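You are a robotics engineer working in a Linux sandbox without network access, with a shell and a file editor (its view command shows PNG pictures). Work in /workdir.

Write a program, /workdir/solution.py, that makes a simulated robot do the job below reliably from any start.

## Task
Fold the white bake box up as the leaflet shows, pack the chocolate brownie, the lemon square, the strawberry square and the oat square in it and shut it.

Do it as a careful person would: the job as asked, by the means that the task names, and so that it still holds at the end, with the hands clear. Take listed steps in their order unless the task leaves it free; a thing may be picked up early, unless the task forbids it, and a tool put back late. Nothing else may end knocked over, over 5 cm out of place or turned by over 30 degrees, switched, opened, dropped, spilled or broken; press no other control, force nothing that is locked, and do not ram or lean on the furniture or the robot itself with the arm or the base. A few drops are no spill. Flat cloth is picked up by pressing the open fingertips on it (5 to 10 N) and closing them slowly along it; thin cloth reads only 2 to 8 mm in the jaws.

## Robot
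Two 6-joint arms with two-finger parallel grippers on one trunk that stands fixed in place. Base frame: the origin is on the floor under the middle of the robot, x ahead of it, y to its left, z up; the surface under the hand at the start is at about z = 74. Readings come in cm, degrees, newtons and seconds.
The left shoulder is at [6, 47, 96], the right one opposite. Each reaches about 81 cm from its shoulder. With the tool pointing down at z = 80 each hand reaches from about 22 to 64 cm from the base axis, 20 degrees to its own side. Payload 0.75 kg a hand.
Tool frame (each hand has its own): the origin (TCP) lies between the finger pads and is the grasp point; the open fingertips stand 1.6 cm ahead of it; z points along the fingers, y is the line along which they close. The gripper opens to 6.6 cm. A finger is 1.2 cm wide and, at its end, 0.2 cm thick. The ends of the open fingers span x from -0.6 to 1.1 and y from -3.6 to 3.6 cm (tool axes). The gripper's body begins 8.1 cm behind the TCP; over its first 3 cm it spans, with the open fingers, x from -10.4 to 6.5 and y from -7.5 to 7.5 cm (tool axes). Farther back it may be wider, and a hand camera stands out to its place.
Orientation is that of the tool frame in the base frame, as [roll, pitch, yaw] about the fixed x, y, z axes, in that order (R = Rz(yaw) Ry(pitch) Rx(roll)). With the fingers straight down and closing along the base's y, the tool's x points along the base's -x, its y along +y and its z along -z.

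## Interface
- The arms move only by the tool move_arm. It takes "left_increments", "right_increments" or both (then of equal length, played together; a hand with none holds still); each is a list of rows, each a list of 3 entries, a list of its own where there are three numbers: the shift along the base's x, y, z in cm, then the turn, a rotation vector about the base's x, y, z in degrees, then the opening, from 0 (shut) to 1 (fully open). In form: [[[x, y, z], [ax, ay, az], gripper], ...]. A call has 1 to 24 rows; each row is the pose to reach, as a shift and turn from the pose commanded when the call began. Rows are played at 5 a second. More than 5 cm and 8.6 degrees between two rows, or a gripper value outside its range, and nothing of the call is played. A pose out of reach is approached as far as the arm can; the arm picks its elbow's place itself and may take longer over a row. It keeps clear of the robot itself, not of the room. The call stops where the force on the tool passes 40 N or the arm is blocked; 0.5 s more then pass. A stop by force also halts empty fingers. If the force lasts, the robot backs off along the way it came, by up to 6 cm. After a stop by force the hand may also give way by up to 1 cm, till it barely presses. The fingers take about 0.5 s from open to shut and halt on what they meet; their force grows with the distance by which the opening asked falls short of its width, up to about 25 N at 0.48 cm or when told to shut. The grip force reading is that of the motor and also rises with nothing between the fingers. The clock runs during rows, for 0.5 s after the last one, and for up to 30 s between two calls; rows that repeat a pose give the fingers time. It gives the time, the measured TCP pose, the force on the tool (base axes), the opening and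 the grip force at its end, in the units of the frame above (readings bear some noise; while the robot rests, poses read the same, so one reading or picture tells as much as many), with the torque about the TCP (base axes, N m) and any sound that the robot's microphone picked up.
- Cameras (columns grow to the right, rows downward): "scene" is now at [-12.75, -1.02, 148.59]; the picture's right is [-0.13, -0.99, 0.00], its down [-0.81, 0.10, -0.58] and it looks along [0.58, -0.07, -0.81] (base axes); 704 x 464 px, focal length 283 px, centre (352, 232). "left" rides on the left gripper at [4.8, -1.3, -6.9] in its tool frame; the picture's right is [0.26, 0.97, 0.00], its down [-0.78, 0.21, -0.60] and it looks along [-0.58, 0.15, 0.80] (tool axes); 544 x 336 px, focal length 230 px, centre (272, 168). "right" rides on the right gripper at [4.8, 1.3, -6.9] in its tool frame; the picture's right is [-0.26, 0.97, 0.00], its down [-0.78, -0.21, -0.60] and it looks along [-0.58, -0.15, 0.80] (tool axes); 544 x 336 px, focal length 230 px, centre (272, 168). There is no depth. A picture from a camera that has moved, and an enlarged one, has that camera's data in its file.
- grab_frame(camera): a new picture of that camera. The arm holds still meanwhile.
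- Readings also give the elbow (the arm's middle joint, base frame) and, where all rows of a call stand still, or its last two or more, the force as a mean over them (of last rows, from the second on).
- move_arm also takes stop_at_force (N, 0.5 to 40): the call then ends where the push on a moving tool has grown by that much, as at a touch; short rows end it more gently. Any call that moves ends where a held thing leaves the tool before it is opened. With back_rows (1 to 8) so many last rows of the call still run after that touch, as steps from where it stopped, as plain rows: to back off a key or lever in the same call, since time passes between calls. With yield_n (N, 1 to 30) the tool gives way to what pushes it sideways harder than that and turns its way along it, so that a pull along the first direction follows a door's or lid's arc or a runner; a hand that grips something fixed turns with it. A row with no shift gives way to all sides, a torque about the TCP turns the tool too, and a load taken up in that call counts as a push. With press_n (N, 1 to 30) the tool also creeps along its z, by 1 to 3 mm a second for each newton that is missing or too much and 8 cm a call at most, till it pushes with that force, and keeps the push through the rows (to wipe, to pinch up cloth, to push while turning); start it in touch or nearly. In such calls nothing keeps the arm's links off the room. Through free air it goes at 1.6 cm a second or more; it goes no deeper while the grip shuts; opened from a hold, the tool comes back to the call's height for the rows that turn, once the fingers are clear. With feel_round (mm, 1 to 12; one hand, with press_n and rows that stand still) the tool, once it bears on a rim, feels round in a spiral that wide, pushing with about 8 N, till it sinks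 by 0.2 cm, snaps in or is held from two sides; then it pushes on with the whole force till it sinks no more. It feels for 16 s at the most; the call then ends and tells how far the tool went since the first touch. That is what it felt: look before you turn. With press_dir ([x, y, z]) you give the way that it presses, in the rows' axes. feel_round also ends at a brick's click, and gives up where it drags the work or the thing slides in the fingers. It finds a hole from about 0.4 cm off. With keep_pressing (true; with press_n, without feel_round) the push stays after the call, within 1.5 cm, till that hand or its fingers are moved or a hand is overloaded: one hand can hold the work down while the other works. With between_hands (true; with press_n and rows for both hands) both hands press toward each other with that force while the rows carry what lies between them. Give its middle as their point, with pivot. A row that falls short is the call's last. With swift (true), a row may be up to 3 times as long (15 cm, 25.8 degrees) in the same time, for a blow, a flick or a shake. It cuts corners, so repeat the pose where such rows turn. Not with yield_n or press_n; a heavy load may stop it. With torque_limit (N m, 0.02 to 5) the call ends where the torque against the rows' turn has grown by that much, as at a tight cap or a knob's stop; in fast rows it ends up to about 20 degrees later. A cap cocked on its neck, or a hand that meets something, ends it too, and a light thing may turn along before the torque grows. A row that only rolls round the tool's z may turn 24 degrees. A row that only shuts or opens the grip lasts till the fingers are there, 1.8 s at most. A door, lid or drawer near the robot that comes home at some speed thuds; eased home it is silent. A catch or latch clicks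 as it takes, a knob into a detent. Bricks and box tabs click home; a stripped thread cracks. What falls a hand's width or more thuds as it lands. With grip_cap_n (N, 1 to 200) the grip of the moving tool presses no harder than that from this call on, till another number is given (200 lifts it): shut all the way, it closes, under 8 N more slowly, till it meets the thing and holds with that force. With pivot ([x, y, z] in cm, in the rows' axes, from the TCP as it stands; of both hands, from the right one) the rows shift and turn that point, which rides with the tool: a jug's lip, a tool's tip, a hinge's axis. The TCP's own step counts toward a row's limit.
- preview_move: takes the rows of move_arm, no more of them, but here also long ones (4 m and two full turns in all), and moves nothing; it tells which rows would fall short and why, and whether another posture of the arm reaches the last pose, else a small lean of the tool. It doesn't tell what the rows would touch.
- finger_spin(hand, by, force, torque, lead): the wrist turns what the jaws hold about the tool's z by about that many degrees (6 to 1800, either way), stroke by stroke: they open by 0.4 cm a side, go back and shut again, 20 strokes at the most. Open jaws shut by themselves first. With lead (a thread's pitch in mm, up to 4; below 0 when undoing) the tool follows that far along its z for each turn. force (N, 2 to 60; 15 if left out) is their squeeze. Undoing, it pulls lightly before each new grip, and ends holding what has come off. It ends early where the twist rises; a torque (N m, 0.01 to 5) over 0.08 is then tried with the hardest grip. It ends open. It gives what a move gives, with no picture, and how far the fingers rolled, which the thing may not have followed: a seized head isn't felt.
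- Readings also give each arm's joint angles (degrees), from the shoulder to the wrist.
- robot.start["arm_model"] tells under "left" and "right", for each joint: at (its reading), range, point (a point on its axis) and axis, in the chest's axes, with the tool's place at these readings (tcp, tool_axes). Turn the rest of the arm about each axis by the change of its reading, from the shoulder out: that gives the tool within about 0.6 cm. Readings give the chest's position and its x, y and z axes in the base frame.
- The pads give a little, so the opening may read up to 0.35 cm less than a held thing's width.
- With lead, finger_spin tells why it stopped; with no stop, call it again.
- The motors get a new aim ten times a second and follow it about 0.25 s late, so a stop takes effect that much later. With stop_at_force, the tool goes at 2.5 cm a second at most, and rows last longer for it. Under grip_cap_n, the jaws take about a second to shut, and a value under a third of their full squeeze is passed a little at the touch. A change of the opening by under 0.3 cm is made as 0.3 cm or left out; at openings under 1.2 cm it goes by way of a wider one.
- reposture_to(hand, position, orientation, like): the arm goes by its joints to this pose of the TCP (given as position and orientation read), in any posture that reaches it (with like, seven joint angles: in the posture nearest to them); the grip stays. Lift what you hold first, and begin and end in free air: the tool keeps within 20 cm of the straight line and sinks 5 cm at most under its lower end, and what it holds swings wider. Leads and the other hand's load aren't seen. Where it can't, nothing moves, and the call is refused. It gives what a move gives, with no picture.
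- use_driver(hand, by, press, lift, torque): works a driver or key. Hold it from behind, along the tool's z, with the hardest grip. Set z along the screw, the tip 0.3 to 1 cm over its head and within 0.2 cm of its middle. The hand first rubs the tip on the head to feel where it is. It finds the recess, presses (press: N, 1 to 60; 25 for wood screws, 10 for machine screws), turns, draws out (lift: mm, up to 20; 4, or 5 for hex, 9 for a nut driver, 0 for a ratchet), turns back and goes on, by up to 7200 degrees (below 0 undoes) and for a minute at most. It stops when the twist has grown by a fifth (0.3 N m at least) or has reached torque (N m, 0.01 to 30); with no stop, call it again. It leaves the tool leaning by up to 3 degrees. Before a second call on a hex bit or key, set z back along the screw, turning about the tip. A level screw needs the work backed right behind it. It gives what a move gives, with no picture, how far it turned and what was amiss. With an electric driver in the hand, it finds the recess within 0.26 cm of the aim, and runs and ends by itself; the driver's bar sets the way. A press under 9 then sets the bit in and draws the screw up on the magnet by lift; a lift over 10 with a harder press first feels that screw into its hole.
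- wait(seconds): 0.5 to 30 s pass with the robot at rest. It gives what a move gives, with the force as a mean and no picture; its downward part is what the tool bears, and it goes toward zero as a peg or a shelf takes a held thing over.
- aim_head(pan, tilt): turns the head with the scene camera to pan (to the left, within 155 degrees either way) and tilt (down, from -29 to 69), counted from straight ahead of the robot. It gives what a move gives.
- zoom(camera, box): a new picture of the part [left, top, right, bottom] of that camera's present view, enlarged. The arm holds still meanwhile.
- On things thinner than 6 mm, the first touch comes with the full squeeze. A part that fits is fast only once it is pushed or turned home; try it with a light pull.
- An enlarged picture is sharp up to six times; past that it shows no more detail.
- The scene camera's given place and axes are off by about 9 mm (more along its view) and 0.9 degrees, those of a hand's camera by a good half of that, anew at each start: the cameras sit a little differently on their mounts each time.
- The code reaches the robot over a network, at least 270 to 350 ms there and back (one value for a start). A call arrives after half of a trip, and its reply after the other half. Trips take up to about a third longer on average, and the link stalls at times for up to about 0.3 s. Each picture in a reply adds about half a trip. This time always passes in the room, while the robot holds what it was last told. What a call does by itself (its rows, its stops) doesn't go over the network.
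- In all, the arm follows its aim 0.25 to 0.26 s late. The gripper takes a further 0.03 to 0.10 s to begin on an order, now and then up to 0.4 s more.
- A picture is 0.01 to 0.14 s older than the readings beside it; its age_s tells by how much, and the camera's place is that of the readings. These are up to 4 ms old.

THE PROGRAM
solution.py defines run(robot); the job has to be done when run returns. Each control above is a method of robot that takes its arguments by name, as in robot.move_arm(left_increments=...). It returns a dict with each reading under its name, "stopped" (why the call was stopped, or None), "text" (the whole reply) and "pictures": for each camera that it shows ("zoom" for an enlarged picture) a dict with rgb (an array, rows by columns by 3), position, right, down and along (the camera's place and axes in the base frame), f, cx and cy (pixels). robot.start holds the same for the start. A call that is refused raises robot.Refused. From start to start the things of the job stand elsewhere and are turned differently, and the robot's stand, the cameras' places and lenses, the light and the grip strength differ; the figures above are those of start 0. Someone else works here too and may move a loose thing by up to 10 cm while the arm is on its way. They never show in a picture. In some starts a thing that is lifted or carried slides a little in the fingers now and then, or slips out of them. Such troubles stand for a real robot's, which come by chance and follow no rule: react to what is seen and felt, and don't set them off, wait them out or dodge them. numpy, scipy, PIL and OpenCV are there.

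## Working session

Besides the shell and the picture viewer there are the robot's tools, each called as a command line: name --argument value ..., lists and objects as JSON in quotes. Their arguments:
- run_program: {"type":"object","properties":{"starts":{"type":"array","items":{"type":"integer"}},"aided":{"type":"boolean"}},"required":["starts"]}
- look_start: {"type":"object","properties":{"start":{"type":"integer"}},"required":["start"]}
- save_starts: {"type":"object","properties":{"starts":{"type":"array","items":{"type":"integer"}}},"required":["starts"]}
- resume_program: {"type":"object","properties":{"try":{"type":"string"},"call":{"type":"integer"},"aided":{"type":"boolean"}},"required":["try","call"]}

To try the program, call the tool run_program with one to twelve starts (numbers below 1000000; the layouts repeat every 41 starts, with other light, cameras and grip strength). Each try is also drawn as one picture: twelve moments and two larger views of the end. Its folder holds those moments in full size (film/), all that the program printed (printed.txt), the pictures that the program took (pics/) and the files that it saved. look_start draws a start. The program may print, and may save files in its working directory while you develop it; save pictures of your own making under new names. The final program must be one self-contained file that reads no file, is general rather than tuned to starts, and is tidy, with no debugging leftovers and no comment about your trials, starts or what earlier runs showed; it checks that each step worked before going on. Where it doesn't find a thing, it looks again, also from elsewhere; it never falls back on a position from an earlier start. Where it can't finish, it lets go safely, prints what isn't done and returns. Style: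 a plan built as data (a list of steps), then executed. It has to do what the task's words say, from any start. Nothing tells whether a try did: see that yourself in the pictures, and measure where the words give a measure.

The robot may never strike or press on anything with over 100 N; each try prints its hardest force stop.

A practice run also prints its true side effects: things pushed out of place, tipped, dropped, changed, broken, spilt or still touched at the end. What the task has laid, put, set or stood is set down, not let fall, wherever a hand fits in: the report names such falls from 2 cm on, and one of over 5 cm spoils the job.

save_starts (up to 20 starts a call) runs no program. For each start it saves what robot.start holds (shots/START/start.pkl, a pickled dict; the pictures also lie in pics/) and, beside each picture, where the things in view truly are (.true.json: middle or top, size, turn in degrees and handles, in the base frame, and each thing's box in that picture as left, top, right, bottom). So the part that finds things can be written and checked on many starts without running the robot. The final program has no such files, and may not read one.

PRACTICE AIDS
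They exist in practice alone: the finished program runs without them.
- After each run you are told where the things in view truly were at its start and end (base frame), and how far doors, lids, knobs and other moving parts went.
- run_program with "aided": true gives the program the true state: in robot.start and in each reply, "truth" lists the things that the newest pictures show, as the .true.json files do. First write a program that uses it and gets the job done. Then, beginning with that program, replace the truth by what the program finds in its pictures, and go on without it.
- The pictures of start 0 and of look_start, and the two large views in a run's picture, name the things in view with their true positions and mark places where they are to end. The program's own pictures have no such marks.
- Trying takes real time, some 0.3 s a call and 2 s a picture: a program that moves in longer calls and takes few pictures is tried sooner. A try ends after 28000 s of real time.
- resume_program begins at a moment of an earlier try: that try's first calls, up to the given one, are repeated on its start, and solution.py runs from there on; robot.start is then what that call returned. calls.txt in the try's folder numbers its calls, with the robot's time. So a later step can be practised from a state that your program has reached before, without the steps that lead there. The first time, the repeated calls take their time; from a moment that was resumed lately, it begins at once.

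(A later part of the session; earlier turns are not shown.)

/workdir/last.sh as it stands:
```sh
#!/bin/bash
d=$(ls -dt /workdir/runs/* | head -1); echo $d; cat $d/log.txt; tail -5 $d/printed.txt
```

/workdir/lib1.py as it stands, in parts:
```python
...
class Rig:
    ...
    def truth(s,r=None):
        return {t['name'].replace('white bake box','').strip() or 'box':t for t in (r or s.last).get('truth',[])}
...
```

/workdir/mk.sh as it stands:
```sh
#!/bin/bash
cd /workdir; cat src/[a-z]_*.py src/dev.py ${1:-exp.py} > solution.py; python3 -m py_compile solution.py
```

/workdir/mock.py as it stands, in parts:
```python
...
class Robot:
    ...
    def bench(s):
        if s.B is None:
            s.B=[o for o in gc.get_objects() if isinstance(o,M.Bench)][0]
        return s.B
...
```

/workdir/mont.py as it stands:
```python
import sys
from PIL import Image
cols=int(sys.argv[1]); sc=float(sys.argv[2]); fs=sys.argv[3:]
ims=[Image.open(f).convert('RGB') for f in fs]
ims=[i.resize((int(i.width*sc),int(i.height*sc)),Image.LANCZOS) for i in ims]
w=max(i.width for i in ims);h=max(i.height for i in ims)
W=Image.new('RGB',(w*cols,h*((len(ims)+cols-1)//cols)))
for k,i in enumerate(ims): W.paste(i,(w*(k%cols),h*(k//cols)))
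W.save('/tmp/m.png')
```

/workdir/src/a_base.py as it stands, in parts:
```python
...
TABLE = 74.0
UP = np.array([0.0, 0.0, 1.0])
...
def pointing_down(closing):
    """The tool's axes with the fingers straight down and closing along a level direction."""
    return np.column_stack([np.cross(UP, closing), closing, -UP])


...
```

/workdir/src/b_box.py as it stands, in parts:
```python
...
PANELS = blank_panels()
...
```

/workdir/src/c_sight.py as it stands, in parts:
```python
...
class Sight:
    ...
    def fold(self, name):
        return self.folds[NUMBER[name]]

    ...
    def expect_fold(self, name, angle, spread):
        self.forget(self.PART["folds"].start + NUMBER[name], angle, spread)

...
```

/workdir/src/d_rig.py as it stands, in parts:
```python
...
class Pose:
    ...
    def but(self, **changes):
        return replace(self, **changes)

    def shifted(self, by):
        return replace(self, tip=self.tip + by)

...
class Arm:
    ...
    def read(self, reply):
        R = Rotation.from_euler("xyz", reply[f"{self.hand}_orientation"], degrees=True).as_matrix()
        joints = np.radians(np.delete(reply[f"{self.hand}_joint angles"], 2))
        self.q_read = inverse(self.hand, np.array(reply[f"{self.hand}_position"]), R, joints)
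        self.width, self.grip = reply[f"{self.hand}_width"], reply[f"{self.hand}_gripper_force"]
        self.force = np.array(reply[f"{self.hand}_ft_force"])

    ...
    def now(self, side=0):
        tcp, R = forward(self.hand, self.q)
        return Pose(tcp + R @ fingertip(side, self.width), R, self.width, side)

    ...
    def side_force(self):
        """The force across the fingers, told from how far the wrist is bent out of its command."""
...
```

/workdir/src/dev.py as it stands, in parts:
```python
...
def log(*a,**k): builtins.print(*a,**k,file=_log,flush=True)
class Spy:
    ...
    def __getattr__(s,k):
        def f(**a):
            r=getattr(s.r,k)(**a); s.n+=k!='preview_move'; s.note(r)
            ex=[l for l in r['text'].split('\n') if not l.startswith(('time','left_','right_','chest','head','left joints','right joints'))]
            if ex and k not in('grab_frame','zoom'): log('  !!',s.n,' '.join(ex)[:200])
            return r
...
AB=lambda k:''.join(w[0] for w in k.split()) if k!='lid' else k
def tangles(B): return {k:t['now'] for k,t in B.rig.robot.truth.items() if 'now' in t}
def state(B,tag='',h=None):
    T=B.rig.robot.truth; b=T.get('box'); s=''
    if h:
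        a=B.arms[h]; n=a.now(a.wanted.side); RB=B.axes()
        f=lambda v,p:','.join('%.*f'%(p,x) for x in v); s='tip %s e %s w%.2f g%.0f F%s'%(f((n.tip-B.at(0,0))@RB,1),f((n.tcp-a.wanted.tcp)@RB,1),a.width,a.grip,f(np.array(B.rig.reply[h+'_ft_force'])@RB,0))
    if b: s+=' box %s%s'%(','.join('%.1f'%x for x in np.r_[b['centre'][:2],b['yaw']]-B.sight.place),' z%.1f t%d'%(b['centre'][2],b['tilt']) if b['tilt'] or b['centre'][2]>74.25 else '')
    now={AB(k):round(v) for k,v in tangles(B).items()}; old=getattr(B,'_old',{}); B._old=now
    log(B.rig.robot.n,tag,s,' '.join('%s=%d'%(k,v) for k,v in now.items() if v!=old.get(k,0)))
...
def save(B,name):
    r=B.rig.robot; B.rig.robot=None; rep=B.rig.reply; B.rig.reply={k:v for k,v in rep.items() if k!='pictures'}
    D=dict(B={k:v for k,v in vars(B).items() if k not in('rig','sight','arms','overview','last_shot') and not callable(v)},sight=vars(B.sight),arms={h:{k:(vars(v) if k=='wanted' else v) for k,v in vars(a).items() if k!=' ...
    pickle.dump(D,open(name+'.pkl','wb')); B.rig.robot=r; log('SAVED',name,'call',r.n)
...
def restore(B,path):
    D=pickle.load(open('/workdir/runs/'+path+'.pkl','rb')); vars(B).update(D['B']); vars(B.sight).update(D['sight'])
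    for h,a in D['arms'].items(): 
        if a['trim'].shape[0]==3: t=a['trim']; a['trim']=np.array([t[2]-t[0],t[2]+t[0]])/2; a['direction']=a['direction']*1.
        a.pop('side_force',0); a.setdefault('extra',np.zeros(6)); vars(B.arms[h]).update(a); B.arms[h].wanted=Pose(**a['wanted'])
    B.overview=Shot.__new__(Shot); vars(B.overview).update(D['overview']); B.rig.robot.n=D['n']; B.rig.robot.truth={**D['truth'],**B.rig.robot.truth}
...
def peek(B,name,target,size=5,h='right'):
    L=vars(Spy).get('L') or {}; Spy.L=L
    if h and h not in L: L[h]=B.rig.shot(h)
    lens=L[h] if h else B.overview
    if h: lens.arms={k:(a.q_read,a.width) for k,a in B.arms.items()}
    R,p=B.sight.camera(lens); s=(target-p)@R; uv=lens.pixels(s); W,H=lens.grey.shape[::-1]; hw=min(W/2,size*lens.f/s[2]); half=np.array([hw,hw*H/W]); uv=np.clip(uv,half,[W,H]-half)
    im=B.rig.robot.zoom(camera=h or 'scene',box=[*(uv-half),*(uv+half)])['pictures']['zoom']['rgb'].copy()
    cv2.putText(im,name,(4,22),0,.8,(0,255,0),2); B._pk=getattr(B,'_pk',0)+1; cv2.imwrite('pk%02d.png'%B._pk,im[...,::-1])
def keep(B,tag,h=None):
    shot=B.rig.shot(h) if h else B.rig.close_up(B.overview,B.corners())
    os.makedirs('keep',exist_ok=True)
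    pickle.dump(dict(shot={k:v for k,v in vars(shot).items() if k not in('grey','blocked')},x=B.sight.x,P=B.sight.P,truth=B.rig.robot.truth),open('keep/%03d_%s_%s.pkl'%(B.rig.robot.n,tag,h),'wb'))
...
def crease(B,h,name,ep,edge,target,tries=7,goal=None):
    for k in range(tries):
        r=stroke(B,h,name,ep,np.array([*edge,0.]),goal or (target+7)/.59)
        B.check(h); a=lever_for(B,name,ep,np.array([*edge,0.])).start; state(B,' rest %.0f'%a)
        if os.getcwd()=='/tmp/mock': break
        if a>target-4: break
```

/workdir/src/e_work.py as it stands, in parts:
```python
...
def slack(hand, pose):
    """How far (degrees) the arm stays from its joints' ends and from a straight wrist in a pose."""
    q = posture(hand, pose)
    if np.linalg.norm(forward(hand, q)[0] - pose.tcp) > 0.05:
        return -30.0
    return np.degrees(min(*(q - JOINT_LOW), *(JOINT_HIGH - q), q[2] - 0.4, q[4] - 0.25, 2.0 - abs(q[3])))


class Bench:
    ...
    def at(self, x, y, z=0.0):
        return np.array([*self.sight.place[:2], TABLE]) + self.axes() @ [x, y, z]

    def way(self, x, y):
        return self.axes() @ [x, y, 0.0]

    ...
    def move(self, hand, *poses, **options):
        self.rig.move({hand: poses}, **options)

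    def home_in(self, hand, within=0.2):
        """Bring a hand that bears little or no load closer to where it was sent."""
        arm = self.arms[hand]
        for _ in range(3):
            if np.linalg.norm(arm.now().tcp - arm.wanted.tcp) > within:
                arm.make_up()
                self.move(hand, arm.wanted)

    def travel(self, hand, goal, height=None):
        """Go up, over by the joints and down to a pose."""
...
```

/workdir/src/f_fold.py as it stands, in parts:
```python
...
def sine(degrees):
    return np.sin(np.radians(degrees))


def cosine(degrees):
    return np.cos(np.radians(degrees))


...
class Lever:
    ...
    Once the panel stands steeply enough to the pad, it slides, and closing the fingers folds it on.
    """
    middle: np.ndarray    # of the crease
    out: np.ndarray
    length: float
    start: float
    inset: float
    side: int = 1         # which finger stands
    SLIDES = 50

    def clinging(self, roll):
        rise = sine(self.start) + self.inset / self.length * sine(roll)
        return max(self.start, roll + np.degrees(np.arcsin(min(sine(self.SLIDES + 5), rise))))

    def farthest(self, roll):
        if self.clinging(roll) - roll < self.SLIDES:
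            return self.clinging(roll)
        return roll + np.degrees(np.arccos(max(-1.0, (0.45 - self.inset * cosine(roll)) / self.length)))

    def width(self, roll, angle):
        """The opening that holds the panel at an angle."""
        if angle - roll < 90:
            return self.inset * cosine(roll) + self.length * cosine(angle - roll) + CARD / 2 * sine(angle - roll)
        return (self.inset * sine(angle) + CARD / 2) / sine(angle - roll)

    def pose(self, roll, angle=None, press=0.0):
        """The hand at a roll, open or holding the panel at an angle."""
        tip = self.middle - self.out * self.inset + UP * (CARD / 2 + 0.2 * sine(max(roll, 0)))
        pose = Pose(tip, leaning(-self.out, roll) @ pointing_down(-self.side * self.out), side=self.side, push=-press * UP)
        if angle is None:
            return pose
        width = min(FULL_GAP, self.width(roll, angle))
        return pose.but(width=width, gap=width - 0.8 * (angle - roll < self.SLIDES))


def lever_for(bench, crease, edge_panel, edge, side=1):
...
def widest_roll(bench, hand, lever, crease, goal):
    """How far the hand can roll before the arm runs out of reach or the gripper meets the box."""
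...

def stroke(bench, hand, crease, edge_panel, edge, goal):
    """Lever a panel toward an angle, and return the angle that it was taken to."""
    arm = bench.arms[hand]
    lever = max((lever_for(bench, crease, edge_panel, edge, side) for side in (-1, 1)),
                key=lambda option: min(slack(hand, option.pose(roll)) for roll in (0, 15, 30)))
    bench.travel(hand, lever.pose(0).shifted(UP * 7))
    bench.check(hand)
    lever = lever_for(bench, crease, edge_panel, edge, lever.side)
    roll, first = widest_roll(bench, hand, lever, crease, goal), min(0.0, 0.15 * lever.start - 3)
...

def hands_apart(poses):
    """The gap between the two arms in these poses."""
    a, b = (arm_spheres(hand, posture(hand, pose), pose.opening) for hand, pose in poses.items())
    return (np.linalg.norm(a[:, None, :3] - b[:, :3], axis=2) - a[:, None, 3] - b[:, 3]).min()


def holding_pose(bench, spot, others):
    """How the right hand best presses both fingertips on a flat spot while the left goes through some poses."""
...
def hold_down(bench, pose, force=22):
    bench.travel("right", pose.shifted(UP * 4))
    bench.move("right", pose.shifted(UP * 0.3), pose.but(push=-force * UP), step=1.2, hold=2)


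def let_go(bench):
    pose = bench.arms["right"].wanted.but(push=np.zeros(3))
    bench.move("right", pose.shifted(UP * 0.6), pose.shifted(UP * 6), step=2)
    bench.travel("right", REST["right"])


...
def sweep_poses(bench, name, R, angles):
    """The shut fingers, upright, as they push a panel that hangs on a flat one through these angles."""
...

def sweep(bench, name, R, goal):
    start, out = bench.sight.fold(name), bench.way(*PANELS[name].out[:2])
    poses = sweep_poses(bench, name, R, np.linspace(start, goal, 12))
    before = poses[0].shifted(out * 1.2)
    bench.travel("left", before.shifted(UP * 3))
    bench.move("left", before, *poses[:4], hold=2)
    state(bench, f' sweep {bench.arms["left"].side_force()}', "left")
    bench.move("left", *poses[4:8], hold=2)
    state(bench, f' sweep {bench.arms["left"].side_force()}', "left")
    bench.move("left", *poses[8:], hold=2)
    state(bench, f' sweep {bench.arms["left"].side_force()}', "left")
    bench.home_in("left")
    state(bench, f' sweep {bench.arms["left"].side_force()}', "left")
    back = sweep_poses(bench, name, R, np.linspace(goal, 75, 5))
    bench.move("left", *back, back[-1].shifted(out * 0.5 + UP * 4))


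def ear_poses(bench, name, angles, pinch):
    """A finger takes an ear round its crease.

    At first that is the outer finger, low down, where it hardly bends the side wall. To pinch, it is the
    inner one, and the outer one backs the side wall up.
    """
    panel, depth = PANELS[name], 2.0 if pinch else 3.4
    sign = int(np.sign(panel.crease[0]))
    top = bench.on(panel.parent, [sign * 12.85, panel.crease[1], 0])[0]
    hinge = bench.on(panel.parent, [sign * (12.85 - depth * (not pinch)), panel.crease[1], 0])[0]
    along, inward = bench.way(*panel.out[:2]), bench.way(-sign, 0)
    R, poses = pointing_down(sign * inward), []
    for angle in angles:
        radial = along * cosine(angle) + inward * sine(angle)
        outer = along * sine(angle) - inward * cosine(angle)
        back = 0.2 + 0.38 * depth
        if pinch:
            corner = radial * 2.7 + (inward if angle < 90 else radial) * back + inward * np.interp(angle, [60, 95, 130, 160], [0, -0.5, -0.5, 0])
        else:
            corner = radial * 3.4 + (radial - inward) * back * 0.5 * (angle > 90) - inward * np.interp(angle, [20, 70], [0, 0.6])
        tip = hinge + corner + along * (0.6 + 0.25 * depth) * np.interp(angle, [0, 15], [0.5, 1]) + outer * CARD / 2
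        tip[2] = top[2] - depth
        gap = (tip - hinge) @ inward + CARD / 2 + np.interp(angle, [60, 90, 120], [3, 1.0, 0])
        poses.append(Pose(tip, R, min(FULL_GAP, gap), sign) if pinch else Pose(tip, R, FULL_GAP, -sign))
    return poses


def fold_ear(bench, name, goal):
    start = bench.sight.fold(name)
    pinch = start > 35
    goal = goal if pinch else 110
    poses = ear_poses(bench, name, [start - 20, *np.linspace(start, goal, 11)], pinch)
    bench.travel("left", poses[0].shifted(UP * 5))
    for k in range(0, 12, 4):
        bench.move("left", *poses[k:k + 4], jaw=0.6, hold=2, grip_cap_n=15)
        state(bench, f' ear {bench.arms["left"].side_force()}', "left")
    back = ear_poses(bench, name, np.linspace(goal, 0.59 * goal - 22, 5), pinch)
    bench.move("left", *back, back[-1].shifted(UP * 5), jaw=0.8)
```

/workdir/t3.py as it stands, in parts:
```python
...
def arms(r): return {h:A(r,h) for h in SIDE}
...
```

```bash
cd /workdir
python3 - <<'E'
s=open('src/f_fold.py').read()
a=s.index("def stroke("); b=s.index("def hands_apart")
s=s[:a]+'''def stroke(bench, hand, crease, edge_panel, edge, goal, tilt=-3.0):
    """Lever a panel toward an angle."""
    arm = bench.arms[hand]
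    lever = max((lever_for(bench, crease, edge_panel, edge, side) for side in (-1, 1)),
                key=lambda option: min(slack(hand, option.pose(roll)) for roll in (0, 15, 30)))
    bench.travel(hand, lever.pose(0).shifted(UP * 7))
    bench.check(hand)
    lever = lever_for(bench, crease, edge_panel, edge, lever.side)
    roll, first = widest_roll(bench, hand, lever, crease, goal), min(0.0, 0.15 * lever.start + tilt)
    wanted = np.interp(lever.start, [10, 45], [26, 19])
    stand = lever.pose(first)
    bench.move(hand, stand.shifted(UP * 1.5), stand.shifted(UP * 0.8), step=2, hold=2)
    bench.home_in(hand, 0.25)
    bench.move(hand, stand.shifted(UP * 0.1), lever.pose(first, press=wanted + 3), step=0.9, hold=2)
    miss = (arm.now(lever.side).tip - stand.tip) * [1, 1, 0]
    lever.inset -= miss @ lever.out
    lever.middle += miss - lever.out * (miss @ lever.out)

    def press():
        return np.clip(-arm.wanted.push[2] + 0.7 * (wanted - arm.force[2]), wanted - 6, wanted + 14)

    with suppress(Trouble):
        bench.move(hand, lever.pose(first, lever.start, press()), jaw=0.4, hold=4, grip_cap_n=13)
        state(bench, f'{AB(crease)} pinch {lever.start:.0f} d{lever.inset:.1f} r{roll}', hand)
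        for rolls in ([6], [(12 + roll) / 3], [(6 + 2 * roll) / 3, roll]):
            poses = [lever.pose(r, min(goal, lever.clinging(r)), press()) for r in rolls]
            bench.move(hand, *poses, spin=4.2, jaw=0.4, hold=0, grip_cap_n=9)
        angle = lever.clinging(roll)
        state(bench, f' rolled {angle:.0f} w{lever.width(roll, angle):.2f}', hand)
        while angle + 1 < min(goal, lever.farthest(roll)) and arm.width < lever.width(roll, angle) + 0.35:
            angle = min(angle + 20, goal, lever.farthest(roll))
            bench.move(hand, lever.pose(roll, angle, press()), jaw=0.35, hold=2, grip_cap_n=14)
            state(bench, f' to {angle:.0f} w{lever.width(roll, angle):.2f}', hand)
    rises = [lever.pose(roll - 5, press=12), lever.pose(4, press=8), lever.pose(4).shifted(UP * 0.6)]
    bench.move(hand, *rises, lever.pose(0).shifted(UP * 7), jaw=0.7)


'''+s[b:]
s=s.replace("SLIDES = 50","SLIDES = 55").replace("min(sine(self.SLIDES + 5), rise)","min(sine(self.SLIDES + 1), rise)")
a=s.index("def sweep(bench"); b=s.index("def ear_poses")
s=s[:a]+'''def sweep(bench, name, R, goal, force):
    start, out = bench.sight.fold(name), bench.way(*PANELS[name].out[:2])
    poses = sweep_poses(bench, name, R, [start, *np.linspace(start + 15, goal, 11)])
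    low = min(1.4, poses[0].tip[2] - TABLE - 0.7) * (start < 65)
    before = poses[0].shifted(out * (0.8 + 0.38 * low) - UP * low)
    bench.travel("left", before.shifted(UP * 3))
    bench.move("left", before, hold=2)
    bench.home_in("left", 0.3)
    bench.move("left", *poses[1:6], hold=0)
    state(bench, f' sweep', "left")
    bench.move("left", *poses[6:], poses[-1].but(push=-force * (out * sine(goal) - UP * cosine(goal))), hold=3)
    state(bench, f' sweep', "left")
    back = sweep_poses(bench, name, R, np.linspace(goal, 70, 7))
    bench.move("left", *back, back[-1].shifted(out * 0.5 + UP * 4))


'''+s[b:]
s=s.replace("""    for k in range(0, 12, 4):
        bench.move("left", *poses[k:k + 4], jaw=0.6, hold=2, grip_cap_n=15)
        state(bench, f' ear {bench.arms["left"].side_force()}', "left")
""","""    bench.move("left", poses[0], hold=2)
    bench.home_in("left", 0.3)
    bench.move("left", *poses[1:], jaw=0.6, hold=2, grip_cap_n=15)
    state(bench, f' ear', "left")
""")
open('src/f_fold.py','w').write(s)
s=open('src/dev.py').read()
s=s.replace("r=stroke(B,h,name,ep,np.array([*edge,0.]),goal or (target+7)/.59)","stroke(B,h,name,ep,np.array([*edge,0.]),goal or (target+7)/.59,[-3,-4.5,-2][k%3])")
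s=s.replace("if ex and k not in","ex=[l for l in ex if not l.startswith('stops so far')]\n            if ex and k not in")
open('src/dev.py','w').write(s)
E
cat > exp.py <<'E'
EARS=['left back ear','right back ear','left front ear','right front ear']
MOCK=os.getcwd()=='/tmp/mock'
def main(B):
    restore(B,'051_start4/station'); h='left'
    crease(B,h,'right side','right side',(13,0),38,5,95)
    crease(B,h,'left side','left side',(-13,0),38,5,95)
    if MOCK: [B.sight.expect_fold(n,40,.1) for n in ('left side','right side')]
    R=pointing_down(B.way(-1,0))
    others=[p for n in EARS[2:] for p in ear_poses(B,n,[-20,45,90,110],False)]+sweep_poses(B,'right side',R,[60,160])
    save(B,'levered')
    hp=holding_pose(B,B.at(0,-16.3),others)
    hold_down(B,hp); state(B,'hold','right')
    for n,f in (('right side',14),('left side',20)):
        if MOCK: B.sight.expect_fold(n,40,.1)
        sweep(B,n,R,155,f); B.check(h); state(B,'rest','right')
    keep(B,'sides'); save(B,'held')
    for n in EARS:
        for k in range(4):
            fold_ear(B,n,165 if 'back' in n else 132); B.check(h); state(B,'rest '+n)
            if MOCK: B.sight.expect_fold(n,55+30*k,.1)
            if B.sight.fold(n)>(78 if 'back' in n else 63): break
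    keep(B,'ears')
    let_go(B); B.check(h); state(B,'free'); peek(B,'ears',B.at(0,0,2),18,None)
    save(B,'ears')
E
./mk.sh; python3 mock.py 4 2>&1 | tail -3; cat /tmp/mock/log.txt | cut -c1-150 | tail -1
```

```text
mock ok; limit rows 112 [(110, 'left', array([ 51.,  72.,  12.,  -1.,  94., 108.]))] [110, 111, 112, 113, 114, 115, 156, 157, 158, 161, 162, 163]
SAVED ears call 175
```

resume_program --try "051_start4" --call 85 --aided true

```text
start 4: the program ran to its end; ended at 332 s after 51 calls; force stops 1, the hardest at 50 N; side effects: bake box is still touched; picture: runs/052_start4/film.png
truly, at the start (base frame, cm): white bake box middle [34.0, 7.1, 74.1], turned -34.0 degrees; chocolate brownie middle [54.0, -15.1, 76.2], turned -172.0 degrees; white bake box inside top [34.1, 7.2, 74.3], turned -34.0 degrees; lemon square middle [55.6, -23.2, 76.2], turned -179.0 degrees; strawberry square middle [55.6, -31.4, 76.2], turned -173.0 degrees; oat square middle [57.1, -39.5, 76.2], turned -177.0 degrees; slate board middle [55.6, -27.3, 74.6], turned -175.0 degrees; white bake box front wall middle [27.7, -2.1, 74.1], turned to -0.0 degrees (shut 90.0, open 0.0); white bake box wall top middle [26.1, -4.4, 74.1], turned to -0.0 degrees (shut 90.0, open 0.0); white bake box left side middle [25.3, 13.1, 74.1], turned to 0.0 degrees (shut 90.0, open 0.0); white bake box right front ear middle [36.4, -8.2, 74.1], turned to -0.0 degrees (shut 90.0, open 0.0); white bake box inner wall middle [24.6, -6.7, 74.1], turned to 0.0 degrees (shut 90.0, open 0.0); white bake box right side middle [42.8, 1.1, 74.1], turned to 0.0 degrees (shut 90.0, open 0.0); white bake box back wall middle [40.3, 16.2, 74.1], turned to -0.0 degrees (shut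 90.0, open 0.0); white bake box left back ear middle [31.6, 22.2, 74.1], turned to 0.0 degrees (shut 90.0, open 0.0); white bake box right back ear middle [49.0, 10.2, 74.1], turned to 0.0 degrees (shut 90.0, open 0.0)
truly, at the end (base frame, cm): white bake box middle [37.3, 26.0, 74.1], turned 0.0 degrees; chocolate brownie middle [54.0, -15.1, 76.2], turned -172.0 degrees; white bake box inside top [37.3, 26.2, 74.3], turned 0.0 degrees; lemon square middle [55.6, -23.2, 76.2], turned -179.0 degrees; strawberry square middle [55.6, -31.4, 76.2], turned -173.0 degrees; oat square middle [57.1, -39.5, 76.2], turned -177.0 degrees; white bake box left side middle [26.7, 26.1, 74.3], turned to 2.4 degrees (shut 90.0, open 0.0); white bake box left front ear middle [26.6, 14.9, 74.3], turned to 0.0 degrees (shut 90.0, open 0.0); white bake box left back ear middle [26.8, 37.2, 74.3], turned to 0.1 degrees (shut 90.0, open 0.0); white bake box front wall middle [37.2, 14.9, 74.2], turned to 0.1 degrees (shut 90.0, open 0.0); white bake box back wall middle [37.4, 37.1, 74.1], turned to -0.0 degrees (shut 90.0, open 0.0); white bake box wall top middle [37.2, 12.1, 74.2], turned to 0.0 degrees (shut 90.0, open 0.0); white bake box right side middle [47.4, 25.9, 75.7], turned to 37.6 degrees (shut 90.0, open 0.0); white bake box inner wall middle [37.2, 9.4, 74.2], turned to 0.0 degrees (shut 90.0, open 0.0); white bake box right front ear middle [47.3, 14.7, 75.6], turned to 0.0 degrees (shut 90.0, open 0.0); white bake box right back ear middle [47.5, 37.0, 75.6], turned to 0.1 degrees (shut 90.0, open 0.0)
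truly, parts that move: white bake box front wall turns from 90 (shut) to 0 (open) degrees: -0 at the start, -0 to 0.1 on the way, 0.1 at the end; white bake box wall top turns from 90 (shut) to 0 (open) degrees: -0 at the start, -0 to -0 on the way, 0 at the end; white bake box left side turns from 90 (shut) to 0 (open) degrees: 0 at the start, 0 to 10.2 on the way, 2.4 at the end; white bake box right front ear turns from 90 (shut) to 0 (open) degrees: -0 at the start, -0 to -0 on the way, 0 at the end; white bake box inner wall turns from 90 (shut) to 0 (open) degrees: 0 at the start, 0 to 0 on the way, 0 at the end; white bake box right side turns from 90 (shut) to 0 (open) degrees: 0 at the start, 0 to 78.3 on the way, 37.6 at the end; white bake box back wall turns from 90 (shut) to 0 (open) degrees: -0 at the start, -0 to -0 on the way, -0 at the end; white bake box left back ear turns from 90 (shut) to 0 (open) degrees: 0 at the start, 0 to 0.1 on the way, 0.1 at the end
```

```bash
cd /workdir; ./last.sh | cut -c1-150 | head -70
```

```text
/workdir/runs/052_start4
92 rs pinch 0 d1.0 r42 tip 7.4,-0.1,0.2 e 0.2,-0.0,-0.1 w5.76 g13 F-1,2,29 box 0.5,0.1,0.7 
95  rolled 50 w5.55 tip 7.3,-0.2,0.4 e -0.1,0.0,-0.4 w4.72 g0 F6,-1,19 box 0.5,0.1,0.7 rs=3
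97  rest 3  box 0.4,0.1,0.7 
102 rs pinch 3 d1.1 r42 tip 7.9,0.1,0.2 e 0.5,-0.0,-0.0 w5.28 g3 F4,-2,19 box 0.5,0.1,0.7 
105  rolled 54 w5.61 tip 7.2,0.2,0.4 e 0.0,0.1,-0.3 w4.92 g0 F9,-0,19 box -0.0,0.2,0.7 rs=4
107  rest 4  box 0.4,0.1,0.7 
112 rs pinch 4 d1.3 r42 tip 7.0,0.1,0.2 e 0.1,-0.0,-0.1 w6.08 g12 F2,-1,22 box 0.5,0.1,0.7 
115  rolled 57 w5.67 tip 7.1,-0.0,0.3 e 0.1,-0.1,-0.2 w5.36 g7 F8,-0,22 box 0.4,0.1,0.7 rs=56
117  rest 25  box 0.4,0.1,0.6 rs=25
122 rs pinch 25 d1.7 r42 tip 6.5,0.1,0.2 e 0.0,-0.0,-0.1 w5.96 g12 F1,-1,20 box 0.5,0.1,0.6 
125  rolled 83 w5.03 tip 6.6,0.1,0.4 e 0.0,0.1,-0.2 w4.44 g8 F8,1,20 box 0.0,0.2,0.6 rs=78
127  rest 37  box 0.4,0.1,0.4 rs=38
132 ls pinch 0 d1.1 r42 tip -7.4,0.3,0.2 e -0.3,0.0,-0.0 w5.76 g13 F-1,-4,19 box 0.4,0.1,-0.0 
135  rolled 51 w5.64 tip -7.4,0.2,0.4 e -0.1,0.0,-0.4 w4.60 g0 F-9,3,30 box 0.3,0.1,-0.0 ls=2
  !! 136 stopped in row 2 (left hand): the force on the tool passed its limit at 50 N (the readings are from after the stop); the commanded pose is no
Traceback (most recent call last): | File "solution.py", line 1153, in run | File "solution.py", line 1191, in main | File "solution.py", line 1182, i
136 crash  box 0.3,0.1,-1.0 
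```

```bash
cd /workdir; cp exp.py old/exp_front1.py; cat > exp.py <<'E'
def trial(B,name,edge,tilt=-3,wanted=26,c1=13,c2=9,rolls=(0,2,4,6,9,12,16),ep=None,pic=False):
    h='left'; arm=B.arms[h]; edge=np.array([*edge,0.]); ep=ep or name
    lever = max((lever_for(B,name,ep,edge,side) for side in (-1, 1)),key=lambda o: min(slack(h,o.pose(r)) for r in (0,15,30)))
    B.travel(h,lever.pose(0).shifted(UP*7)); B.check(h); lever=lever_for(B,name,ep,edge,lever.side); stand=lever.pose(tilt)
    B.move(h,stand.shifted(UP*1.5),stand.shifted(UP*.1),lever.pose(tilt,press=wanted+3),step=.9,hold=2)
    miss=(arm.now(lever.side).tip-stand.tip)*[1,1,0]; lever.inset-=miss@lever.out; lever.middle+=miss-lever.out*(miss@lever.out)
    press=lambda: np.clip(-arm.wanted.push[2]+.7*(wanted-arm.force[2]),wanted-6,wanted+14)
    def show(t):
        a,b=arm.now(lever.side).tip,arm.now(-lever.side).tip; an=tangles(B)[name] if ep==name else tangles(B)[name]+tangles(B)[ep]
        c=B.rig.robot.truth.get('box'); ez=.3+lever.length*sine(an)
        log(' %s in %.2f z%.2f out z%.2f over %.2f w%.2f g%.0f side %.0f Fz%.0f ang %.1f'%(t,(a-lever.middle)@-lever.out,a[2]-TABLE,b[2]-TABLE,ez-(b[2]-TABLE),arm.width,arm.grip,arm.side_force()@-lever.out,arm.force[2],an))
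        if pic: peek(B,t,b,1.5,'left')
    log(name,'tilt',tilt,wanted,c1,c2,'start %.1f'%lever.start); show('down')
    B.move(h,lever.pose(tilt,lever.start,press()).but(gap=lever.width(0,0)-1.5),jaw=.4,hold=4,grip_cap_n=c1); show('pinch')
    for r in rolls:
        p=lever.pose(r,lever.clinging(r),press()); B.move(h,p.but(gap=p.width-1.5),spin=4,hold=0,grip_cap_n=c2); show('r%d'%r)
        if arm.width<p.width-.7: break
    B.move(h,arm.wanted.but(push=-8*UP),lever.pose(2,press=8),lever.pose(2).shifted(UP*.6),lever.pose(0).shifted(UP*7),jaw=.5)
def main(B):
    restore(B,'051_start4/station')
    trial(B,'right side',(13,0),pic=True); trial(B,'left side',(-13,0)); trial(B,'left lid wing',(-11.8,23.2)); trial(B,'right lid wing',(11.8,23.2))
E
./mk.sh; python3 mock.py 4 2>&1 | tail -1
```

```text
mock ok; limit rows 0 [] []
```

resume_program --try "051_start4" --call 85 --aided true

```text
start 4: the program ran to its end; ended at 333 s after 58 calls; force stops 0; side effects: none; picture: runs/053_start4/film.png
truly, at the start (base frame, cm): white bake box middle [34.0, 7.1, 74.1], turned -34.0 degrees; chocolate brownie middle [54.0, -15.1, 76.2], turned -172.0 degrees; white bake box inside top [34.1, 7.2, 74.3], turned -34.0 degrees; lemon square middle [55.6, -23.2, 76.2], turned -179.0 degrees; strawberry square middle [55.6, -31.4, 76.2], turned -173.0 degrees; oat square middle [57.1, -39.5, 76.2], turned -177.0 degrees; slate board middle [55.6, -27.3, 74.6], turned -175.0 degrees; white bake box front wall middle [27.7, -2.1, 74.1], turned to -0.0 degrees (shut 90.0, open 0.0); white bake box wall top middle [26.1, -4.4, 74.1], turned to -0.0 degrees (shut 90.0, open 0.0); white bake box left side middle [25.3, 13.1, 74.1], turned to 0.0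 degrees (shut 90.0, open 0.0); white bake box right front ear middle [36.4, -8.2, 74.1], turned to -0.0 degrees (shut 90.0, open 0.0); white bake box inner wall middle [24.6, -6.7, 74.1], turned to 0.0 degrees (shut 90.0, open 0.0); white bake box right side middle [42.8, 1.1, 74.1], turned to 0.0 degrees (shut 90.0, open 0.0); white bake box back wall middle [40.3, 16.2, 74.1], turned to -0.0 degrees (shut 90.0, open 0.0); white bake box left back ear middle [31.6, 22.2, 74.1], turned to 0.0 degrees (shut 90.0, open 0.0); white bake box right back ear middle [49.0, 10.2, 74.1], turned to 0.0 degrees (shut 90.0, open 0.0)
truly, at the end (base frame, cm): white bake box middle [39.2, 25.2, 74.2], turned 0.0 degrees; chocolate brownie middle [54.0, -15.1, 76.2], turned -172.0 degrees; white bake box inside top [39.2, 25.4, 74.3], turned 0.0 degrees; lemon square middle [55.6, -23.2, 76.2], turned -179.0 degrees; strawberry square middle [55.6, -31.4, 76.2], turned -173.0 degrees; oat square middle [57.1, -39.5, 76.2], turned -177.0 degrees; white bake box right lid wing middle [48.7, 47.3, 74.5], turned to 9.4 degrees (shut 90.0, open 0.0); white bake box lid middle [39.2, 46.9, 74.1], turned to 0.0 degrees (shut 90.0, open 0.0); white bake box right back ear middle [49.8, 36.3, 74.4], turned to 0.1 degrees (shut 90.0, open 0.0); white bake box lid flap middle [39.2, 57.1, 74.2], turned to 0.1 degrees (shut 90.0, open 0.0); white bake box back wall middle [39.2, 36.3, 74.2], turned to -0.0 degrees (shut 90.0, open 0.0); white bake box left lid wing middle [29.6, 47.3, 74.2], turned to 0.1 degrees (shut 90.0, open 0.0); white bake box left back ear middle [28.6, 36.3, 74.4], turned to 0.1 degrees (shut 90.0, open 0.0); white bake box right side middle [49.8, 25.2, 74.4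], turned to 6.5 degrees (shut 90.0, open 0.0); box leaflet middle [69.8, 28.5, 87.3], turned -92.0 degrees; white bake box left side middle [28.6, 25.2, 74.4], turned to 5.3 degrees (shut 90.0, open 0.0)
truly, parts that move: white bake box front wall turns from 90 (shut) to 0 (open) degrees: -0 at the start, -0 to -0 on the way, 0 at the end; white bake box wall top turns from 90 (shut) to 0 (open) degrees: -0 at the start, -0 to -0 on the way, 0 at the end; white bake box left side turns from 90 (shut) to 0 (open) degrees: 0 at the start, 0 to 21.4 on the way, 5.3 at the end; white bake box right front ear turns from 90 (shut) to 0 (open) degrees: -0 at the start, -0 to -0 on the way, 0 at the end; white bake box inner wall turns from 90 (shut) to 0 (open) degrees: 0 at the start, 0 to 0 on the way, 0 at the end; white bake box right side turns from 90 (shut) to 0 (open) degrees: 0 at the start, 0 to 22.6 on the way, 6.5 at the end; white bake box back wall turns from 90 (shut) to 0 (open) degrees: -0 at the start, -0 to -0 on the way, -0 at the end; white bake box left back ear turns from 90 (shut) to 0 (open) degrees: 0 at the start, 0 to 0.1 on the way, 0.1 at the end
```

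```bash
cd /workdir; ./last.sh | cut -c1-150 | head -70;  python3 mont.py 3 0.7 $(ls -dt runs/* | head -1)/pk0[1-6].png
```

```text
/workdir/runs/053_start4
right side tilt -3 26 13 9 start 0.1
 down in 1.19 z0.23 out z-0.10 over 0.40 w6.44 g0 side 4 Fz25 ang 0.0
 pinch in 0.90 z0.22 out z-0.07 over 0.37 w5.88 g12 side 5 Fz22 ang 0.0
 r0 in 0.88 z0.25 out z0.28 over 0.34 w5.84 g10 side 2 Fz20 ang 3.8
 r2 in 0.90 z0.22 out z0.44 over 0.37 w5.84 g9 side 2 Fz23 ang 6.1
 r4 in 0.90 z0.23 out z0.66 over 0.36 w5.84 g10 side 0 Fz24 ang 8.5
 r6 in 0.92 z0.24 out z0.84 over 0.36 w5.84 g8 side 2 Fz24 ang 10.7
 r9 in 0.91 z0.23 out z1.14 over 0.37 w5.80 g8 side -2 Fz23 ang 14.5
 r12 in 0.91 z0.26 out z1.42 over 0.35 w5.76 g7 side 0 Fz23 ang 17.6
 r16 in 0.92 z0.29 out z1.85 over 0.32 w5.72 g9 side -4 Fz20 ang 22.6
left side tilt -3 26 13 9 start 0.0
 down in 1.13 z0.27 out z-0.02 over 0.32 w6.52 g0 side 2 Fz16 ang 0.0
 pinch in 0.74 z0.24 out z-0.02 over 0.33 w5.72 g11 side 5 Fz23 ang 0.1
 r0 in 0.72 z0.25 out z0.26 over 0.33 w5.72 g10 side 4 Fz23 ang 3.5
 r2 in 0.73 z0.23 out z0.44 over 0.34 w5.68 g11 side 2 Fz26 ang 5.7
 r4 in 0.69 z0.25 out z0.67 over 0.33 w5.68 g10 side -1 Fz21 ang 8.3
 r6 in 0.72 z0.27 out z0.86 over 0.30 w5.68 g10 side 2 Fz21 ang 10.2
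 r9 in 0.74 z0.28 out z1.16 over 0.29 w5.68 g8 side 1 Fz23 ang 13.7
 r12 in 0.72 z0.27 out z1.43 over 0.29 w5.64 g8 side -0 Fz24 ang 17.0
 r16 in 0.74 z0.28 out z1.79 over 0.28 w5.60 g8 side -2 Fz24 ang 21.4
left lid wing tilt -3 26 13 9 start 0.0
 down in 1.87 z0.21 out z-0.07 over 0.38 w6.60 g1 side 4 Fz15 ang 0.1
 pinch in 1.58 z0.22 out z-0.03 over 0.34 w5.84 g12 side 5 Fz17 ang 0.2
 r0 in 1.55 z0.24 out z0.28 over 0.32 w5.80 g9 side 3 Fz17 ang 4.2
 r2 in 1.53 z0.25 out z0.49 over 0.31 w5.80 g9 side 2 Fz19 ang 7.2
 r4 in 1.54 z0.24 out z0.66 over 0.32 w5.76 g8 side 3 Fz20 ang 9.7
 r6 in 1.37 z0.25 out z0.82 over -0.52 w5.36 g0 side 3 Fz16 ang 0.0
 r9 in 1.09 z0.27 out z0.96 over -0.66 w4.56 g2 side 3 Fz15 ang 0.0
right lid wing tilt -3 26 13 9 start 0.0
 down in 2.02 z0.21 out z-0.10 over 0.40 w6.44 g0 side 2 Fz23 ang 0.1
 pinch in 1.79 z0.20 out z-0.08 over 0.39 w5.96 g11 side 3 Fz22 ang 0.1
 r0 in 1.81 z0.22 out z0.22 over 0.38 w5.96 g10 side 4 Fz21 ang 4.3
 r2 in 1.81 z0.23 out z0.45 over 0.37 w5.96 g10 side 3 Fz22 ang 7.3
 r4 in 1.81 z0.24 out z0.65 over 0.35 w5.92 g9 side 2 Fz24 ang 10.0
 r6 in 1.81 z0.21 out z0.83 over 0.38 w5.92 g9 side 1 Fz24 ang 13.0
 r9 in 1.80 z0.22 out z1.13 over 0.37 w5.88 g8 side -1 Fz23 ang 17.3
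 r12 in 1.80 z0.26 out z1.43 over 0.34 w5.84 g7 side 0 Fz20 ang 21.3
 r16 in 1.82 z0.27 out z1.84 over 0.33 w5.76 g9 side -6 Fz20 ang 27.6
```

View /tmp/m.png

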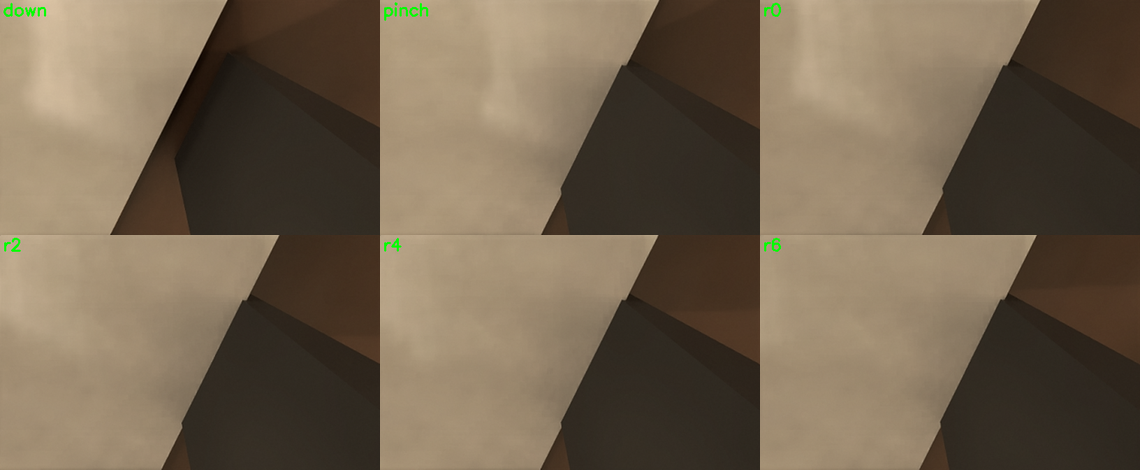

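```bash
cd /workdir; cp exp.py old/exp_trial.py; cp old/exp_front1.py exp.py; python3 - <<'E'
s=open('src/f_fold.py').read()
a=s.index("    with suppress(Trouble):\n        bench.move(hand, lever.pose(first, lever.start"); b=s.index("def hands_apart")
s=s[:a]+'''    with suppress(Trouble):
        bench.move(hand, lever.pose(first, lever.start, press()), jaw=0.4, hold=4, grip_cap_n=13)
        state(bench, f'{AB(crease)} pinch {lever.start:.0f} d{lever.inset:.1f} r{roll}', hand)
        for reached in np.linspace(3, roll, 6):
            angle = min(goal, lever.clinging(reached))
            bench.move(hand, lever.pose(reached, angle, press()), spin=2, jaw=0.3, hold=0, grip_cap_n=9)
            if arm.width < lever.width(reached, angle) - 1.1:
                break
        state(bench, f' rolled {reached:.0f} {angle:.0f} w{lever.width(reached, angle):.2f}', hand)
        last = min(goal, lever.farthest(reached))
        while angle + 1 < last and arm.width < lever.width(reached, angle) + 0.35:
            angle = min(angle + 20, last)
            bench.move(hand, lever.pose(reached, angle, press()), jaw=0.35, hold=2, grip_cap_n=14)
            state(bench, f' to {angle:.0f} w{lever.width(reached, angle):.2f}', hand)
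    with suppress(Trouble):
        reached = np.degrees(np.arcsin(arm.now().R[:, 2] @ lever.out))
        eased = lever.pose(reached, press=9).but(gap=arm.width + 0.3)
        bench.move(hand, eased, eased, lever.pose(0.7 * reached, press=9), lever.pose(2, press=6), jaw=0.45, hold=0)
    bench.move(hand, lever.pose(2).shifted(UP * 0.8), lever.pose(0).shifted(UP * 7))


'''+s[b:]
s=s.replace("gap=width - 0.8 * (angle - roll < self.SLIDES)","gap=width - 1.3 * (angle - roll < self.SLIDES)")
open('src/f_fold.py','w').write(s)
s=open('src/dev.py').read()
s=s.replace("[-3,-4.5,-2][k%3]","-3")
open('src/dev.py','w').write(s)
E
./mk.sh; python3 mock.py 4 2>&1 | tail -1 | cut -c1-100
```

```text
mock ok; limit rows 112 [(118, 'left', array([ 51.,  72.,  12.,  -1.,  94., 108.]))] [118, 119, 120,
```

resume_program --try "051_start4" --call 85 --aided true

```text
start 4: the program ran to its end; ended at 459 s after 103 calls; force stops 1, the hardest at 53 N; side effects: bake box inner is still touched; bake box left front ear is still touched; picture: runs/054_start4/film.png
truly, at the start (base frame, cm): white bake box middle [34.0, 7.1, 74.1], turned -34.0 degrees; chocolate brownie middle [54.0, -15.1, 76.2], turned -172.0 degrees; white bake box inside top [34.1, 7.2, 74.3], turned -34.0 degrees; lemon square middle [55.6, -23.2, 76.2], turned -179.0 degrees; strawberry square middle [55.6, -31.4, 76.2], turned -173.0 degrees; oat square middle [57.1, -39.5, 76.2], turned -177.0 degrees; slate board middle [55.6, -27.3, 74.6], turned -175.0 degrees; white bake box front wall middle [27.7, -2.1, 74.1], turned to -0.0 degrees (shut 90.0, open 0.0); white bake box wall top middle [26.1, -4.4, 74.1], turned to -0.0 degrees (shut 90.0, open 0.0); white bake box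 left side middle [25.3, 13.1, 74.1], turned to 0.0 degrees (shut 90.0, open 0.0); white bake box right front ear middle [36.4, -8.2, 74.1], turned to -0.0 degrees (shut 90.0, open 0.0); white bake box inner wall middle [24.6, -6.7, 74.1], turned to 0.0 degrees (shut 90.0, open 0.0); white bake box right side middle [42.8, 1.1, 74.1], turned to 0.0 degrees (shut 90.0, open 0.0); white bake box back wall middle [40.3, 16.2, 74.1], turned to -0.0 degrees (shut 90.0, open 0.0); white bake box left back ear middle [31.6, 22.2, 74.1], turned to 0.0 degrees (shut 90.0, open 0.0); white bake box right back ear middle [49.0, 10.2, 74.1], turned to 0.0 degrees (shut 90.0, open 0.0)
truly, at the end (base frame, cm): white bake box middle [40.2, 25.2, 74.5], turned -2.0 degrees; white bake box inside top [40.2, 25.3, 74.6], turned -2.0 degrees; lemon square middle [55.6, -23.2, 76.2], turned -179.0 degrees; strawberry square middle [55.6, -31.4, 76.2], turned -173.0 degrees; oat square middle [57.1, -39.5, 76.2], turned -177.0 degrees; white bake box inner wall middle [39.5, 8.5, 74.2], turned to -0.2 degrees (shut 90.0, open 0.0); white bake box wall top middle [39.6, 11.3, 74.2], turned to 0.2 degrees (shut 90.0, open 0.0); white bake box left front ear middle [30.5, 14.3, 76.2], turned to 0.1 degrees (shut 90.0, open 0.0); white bake box front wall middle [39.8, 14.0, 74.1], turned to 2.1 degrees (shut 90.0, open 0.0); white bake box right front ear middle [48.8, 13.5, 76.3], turned to -0.8 degrees (shut 90.0, open 0.0); white bake box left side middle [31.0, 25.5, 76.7], turned to 63.4 degrees (shut 90.0, open 0.0); white bake box right side middle [49.3, 24.7, 76.8], turned to 68.1 degrees (shut 90.0, open 0.0); white bake box left back ear middle [33.8, 33.7, 78.2], turned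 to 89.0 degrees (shut 90.0, open 0.0); white bake box right back ear middle [47.1, 33.0, 78.1], turned to 91.3 degrees (shut 90.0, open 0.0); white bake box back wall middle [40.7, 36.3, 74.8], turned to -2.5 degrees (shut 90.0, open 0.0); white bake box left lid wing middle [31.6, 47.6, 74.5], turned to 0.1 degrees (shut 90.0, open 0.0)
truly, parts that move: white bake box front wall turns from 90 (shut) to 0 (open) degrees: -0 at the start, -0 to 2.1 on the way, 2.1 at the end; white bake box wall top turns from 90 (shut) to 0 (open) degrees: -0 at the start, -0.2 to 0.2 on the way, 0.2 at the end; white bake box left side turns from 90 (shut) to 0 (open) degrees: 0 at the start, 0 to 142.3 on the way, 63.4 at the end; white bake box right front ear turns from 90 (shut) to 0 (open) degrees: -0 at the start, -5 to -0 on the way, -0.8 at the end; white bake box inner wall turns from 90 (shut) to 0 (open) degrees: 0 at the start, -0.2 to 0.3 on the way, -0.2 at the end; white bake box right side turns from 90 (shut) to 0 (open) degrees: 0 at the start, 0 to 139.1 on the way, 68.1 at the end; white bake box back wall turns from 90 (shut) to 0 (open) degrees: -0 at the start, -2.5 to -0 on the way, -2.5 at the end; white bake box left back ear turns from 90 (shut) to 0 (open) degrees: 0 at the start, -10.6 to 167.6 on the way, 89 at the end
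```

```bash
cd /workdir; ./last.sh | cut -c1-150 | head -70
```

```text
/workdir/runs/054_start4
93 rs pinch 0 d1.1 r42 tip 7.2,-0.0,0.2 e 0.2,-0.0,-0.1 w5.92 g11 F1,-1,23 box 0.6,0.1,0.7 
99  rolled 42 51 w5.65 tip 7.2,-0.0,0.4 e 0.1,0.0,-0.2 w5.24 g7 F10,-1,22 box 0.4,0.1,0.7 rs=50
102  rest 23  box 0.4,0.1,0.4 rs=23
107 rs pinch 23 d1.7 r42 tip 6.6,-0.1,0.2 e 0.0,-0.0,-0.1 w5.92 g11 F-0,-0,23 box 0.5,0.1,0.4 rs=24
113  rolled 42 81 w5.13 tip 6.7,-0.1,0.4 e 0.1,0.0,-0.3 w4.60 g6 F6,1,20 box 0.3,0.1,0.4 rs=77
116  rest 39  box 0.3,0.1,0.2 rs=39
121 ls pinch 0 d1.1 r42 tip -7.4,0.2,0.2 e -0.2,0.0,-0.0 w5.68 g13 F1,-4,24 box 0.4,0.1,-0.2 
127  rolled 42 51 w5.64 tip -7.4,0.2,0.4 e -0.2,0.0,-0.2 w5.24 g7 F-11,5,29 box 0.4,0.1,-0.2 ls=50
130  rest 22  box 0.5,0.1,-0.0 ls=22
135 ls pinch 22 d1.4 r42 tip -7.0,0.2,0.3 e -0.1,0.0,-0.0 w5.72 g13 F1,-2,17 box 0.3,0.1,-0.0 
141  rolled 42 77 w5.13 tip -7.0,0.2,0.4 e -0.2,0.1,-0.2 w4.72 g8 F-10,3,28 box 0.4,0.1,-0.0 ls=74
144  rest 36  box 0.5,0.1,-0.4 ls=36
SAVED levered call 144
holder 0.7080211053756138 [-0.    0.67 -0.74] [-0.    0.74  0.67]
147 hold tip -0.2,-16.4,0.6 e -0.1,-0.1,-0.1 w6.60 g0 F-1,-3,19 box 0.6,0.1,-0.4 
151  sweep tip 9.1,0.3,3.8 e 0.4,0.3,0.2 w0.00 g0 F8,-2,-3 box 0.4,0.1,0.6 rs=88 bw=-1
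152  sweep tip 5.9,0.2,2.2 e 0.4,0.2,0.5 w0.00 g0 F9,-0,9 box 0.3,0.2,0.6 rfe=-5 rs=139 bw=0 rbe=-5
  look failed (np.int64(24), 30)
154 rest tip -0.1,-16.4,0.6 e -0.2,-0.0,-0.1 w6.60 g0 F-3,-4,19 box 0.5,0.2,0.0 rfe=-1 rs=75 rbe=-1
157  sweep tip -9.1,0.0,4.2 e -0.3,0.0,0.5 w0.00 g0 F-10,7,18 box 0.9,0.1,-1.0 ls=80
158  sweep tip -5.3,-0.1,2.1 e 0.2,-0.1,0.4 w0.00 g0 F-11,2,17 box 1.0,0.1,-1.0 ls=142 lbe=-11 lfe=-10
160 rest tip -0.2,-16.4,0.6 e -0.0,-0.1,-0.1 w6.60 g0 F-3,-6,19 box 0.5,0.2,-0.1 ls=78 lbe=-1 lfe=-1
SAVED held call 161
164  ear tip -5.8,8.9,1.4 e -0.0,0.3,0.1 w6.56 g0 F-3,4,2 box 0.5,0.2,-0.1 ls=80 lbe=128
166 rest left back ear  box 0.7,0.1,0.5 lbe=67
169  ear tip -7.9,6.2,2.9 e 0.0,0.2,0.2 w1.24 g1 F2,-0,-4 box 0.7,0.1,0.5 ls=76 lbe=168
171 rest left back ear  box 0.5,0.1,0.2 ls=72 lbe=89
174  ear tip 5.9,9.0,1.4 e 0.0,0.4,0.1 w6.56 g0 F-4,5,3 box 0.5,0.1,0.2 rs=83 rbe=123
176 rest right back ear  box 0.4,-0.2,-0.0 rbe=63
179  ear tip 8.6,8.4,3.1 e 0.9,2.4,0.3 w1.24 g2 F3,16,8 box 1.1,-0.4,-2.0 rs=79 rbe=101
181 rest right back ear  box 0.4,0.1,-0.1 rs=75 rbe=63
184  ear tip 8.3,6.3,2.6 e -0.1,0.2,-0.1 w1.08 g1 F-6,3,2 box 0.5,0.2,-0.1 rbe=172
186 rest right back ear  box 0.4,0.2,-0.1 rs=68 rbe=91
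  !! 188 stopped in row 4 (left hand): the force on the tool passed its limit at 53 N (the readings are from after the stop); the commanded pose is no
Traceback (most recent call last): | File "solution.py", line 1158, in run | File "solution.py", line 1209, in main | File "solution.py", line 1091, i
188 crash  box 0.3,0.2,0.9 z74.5 t2 fw=2 ls=63 bw=-2 lfe=0
```

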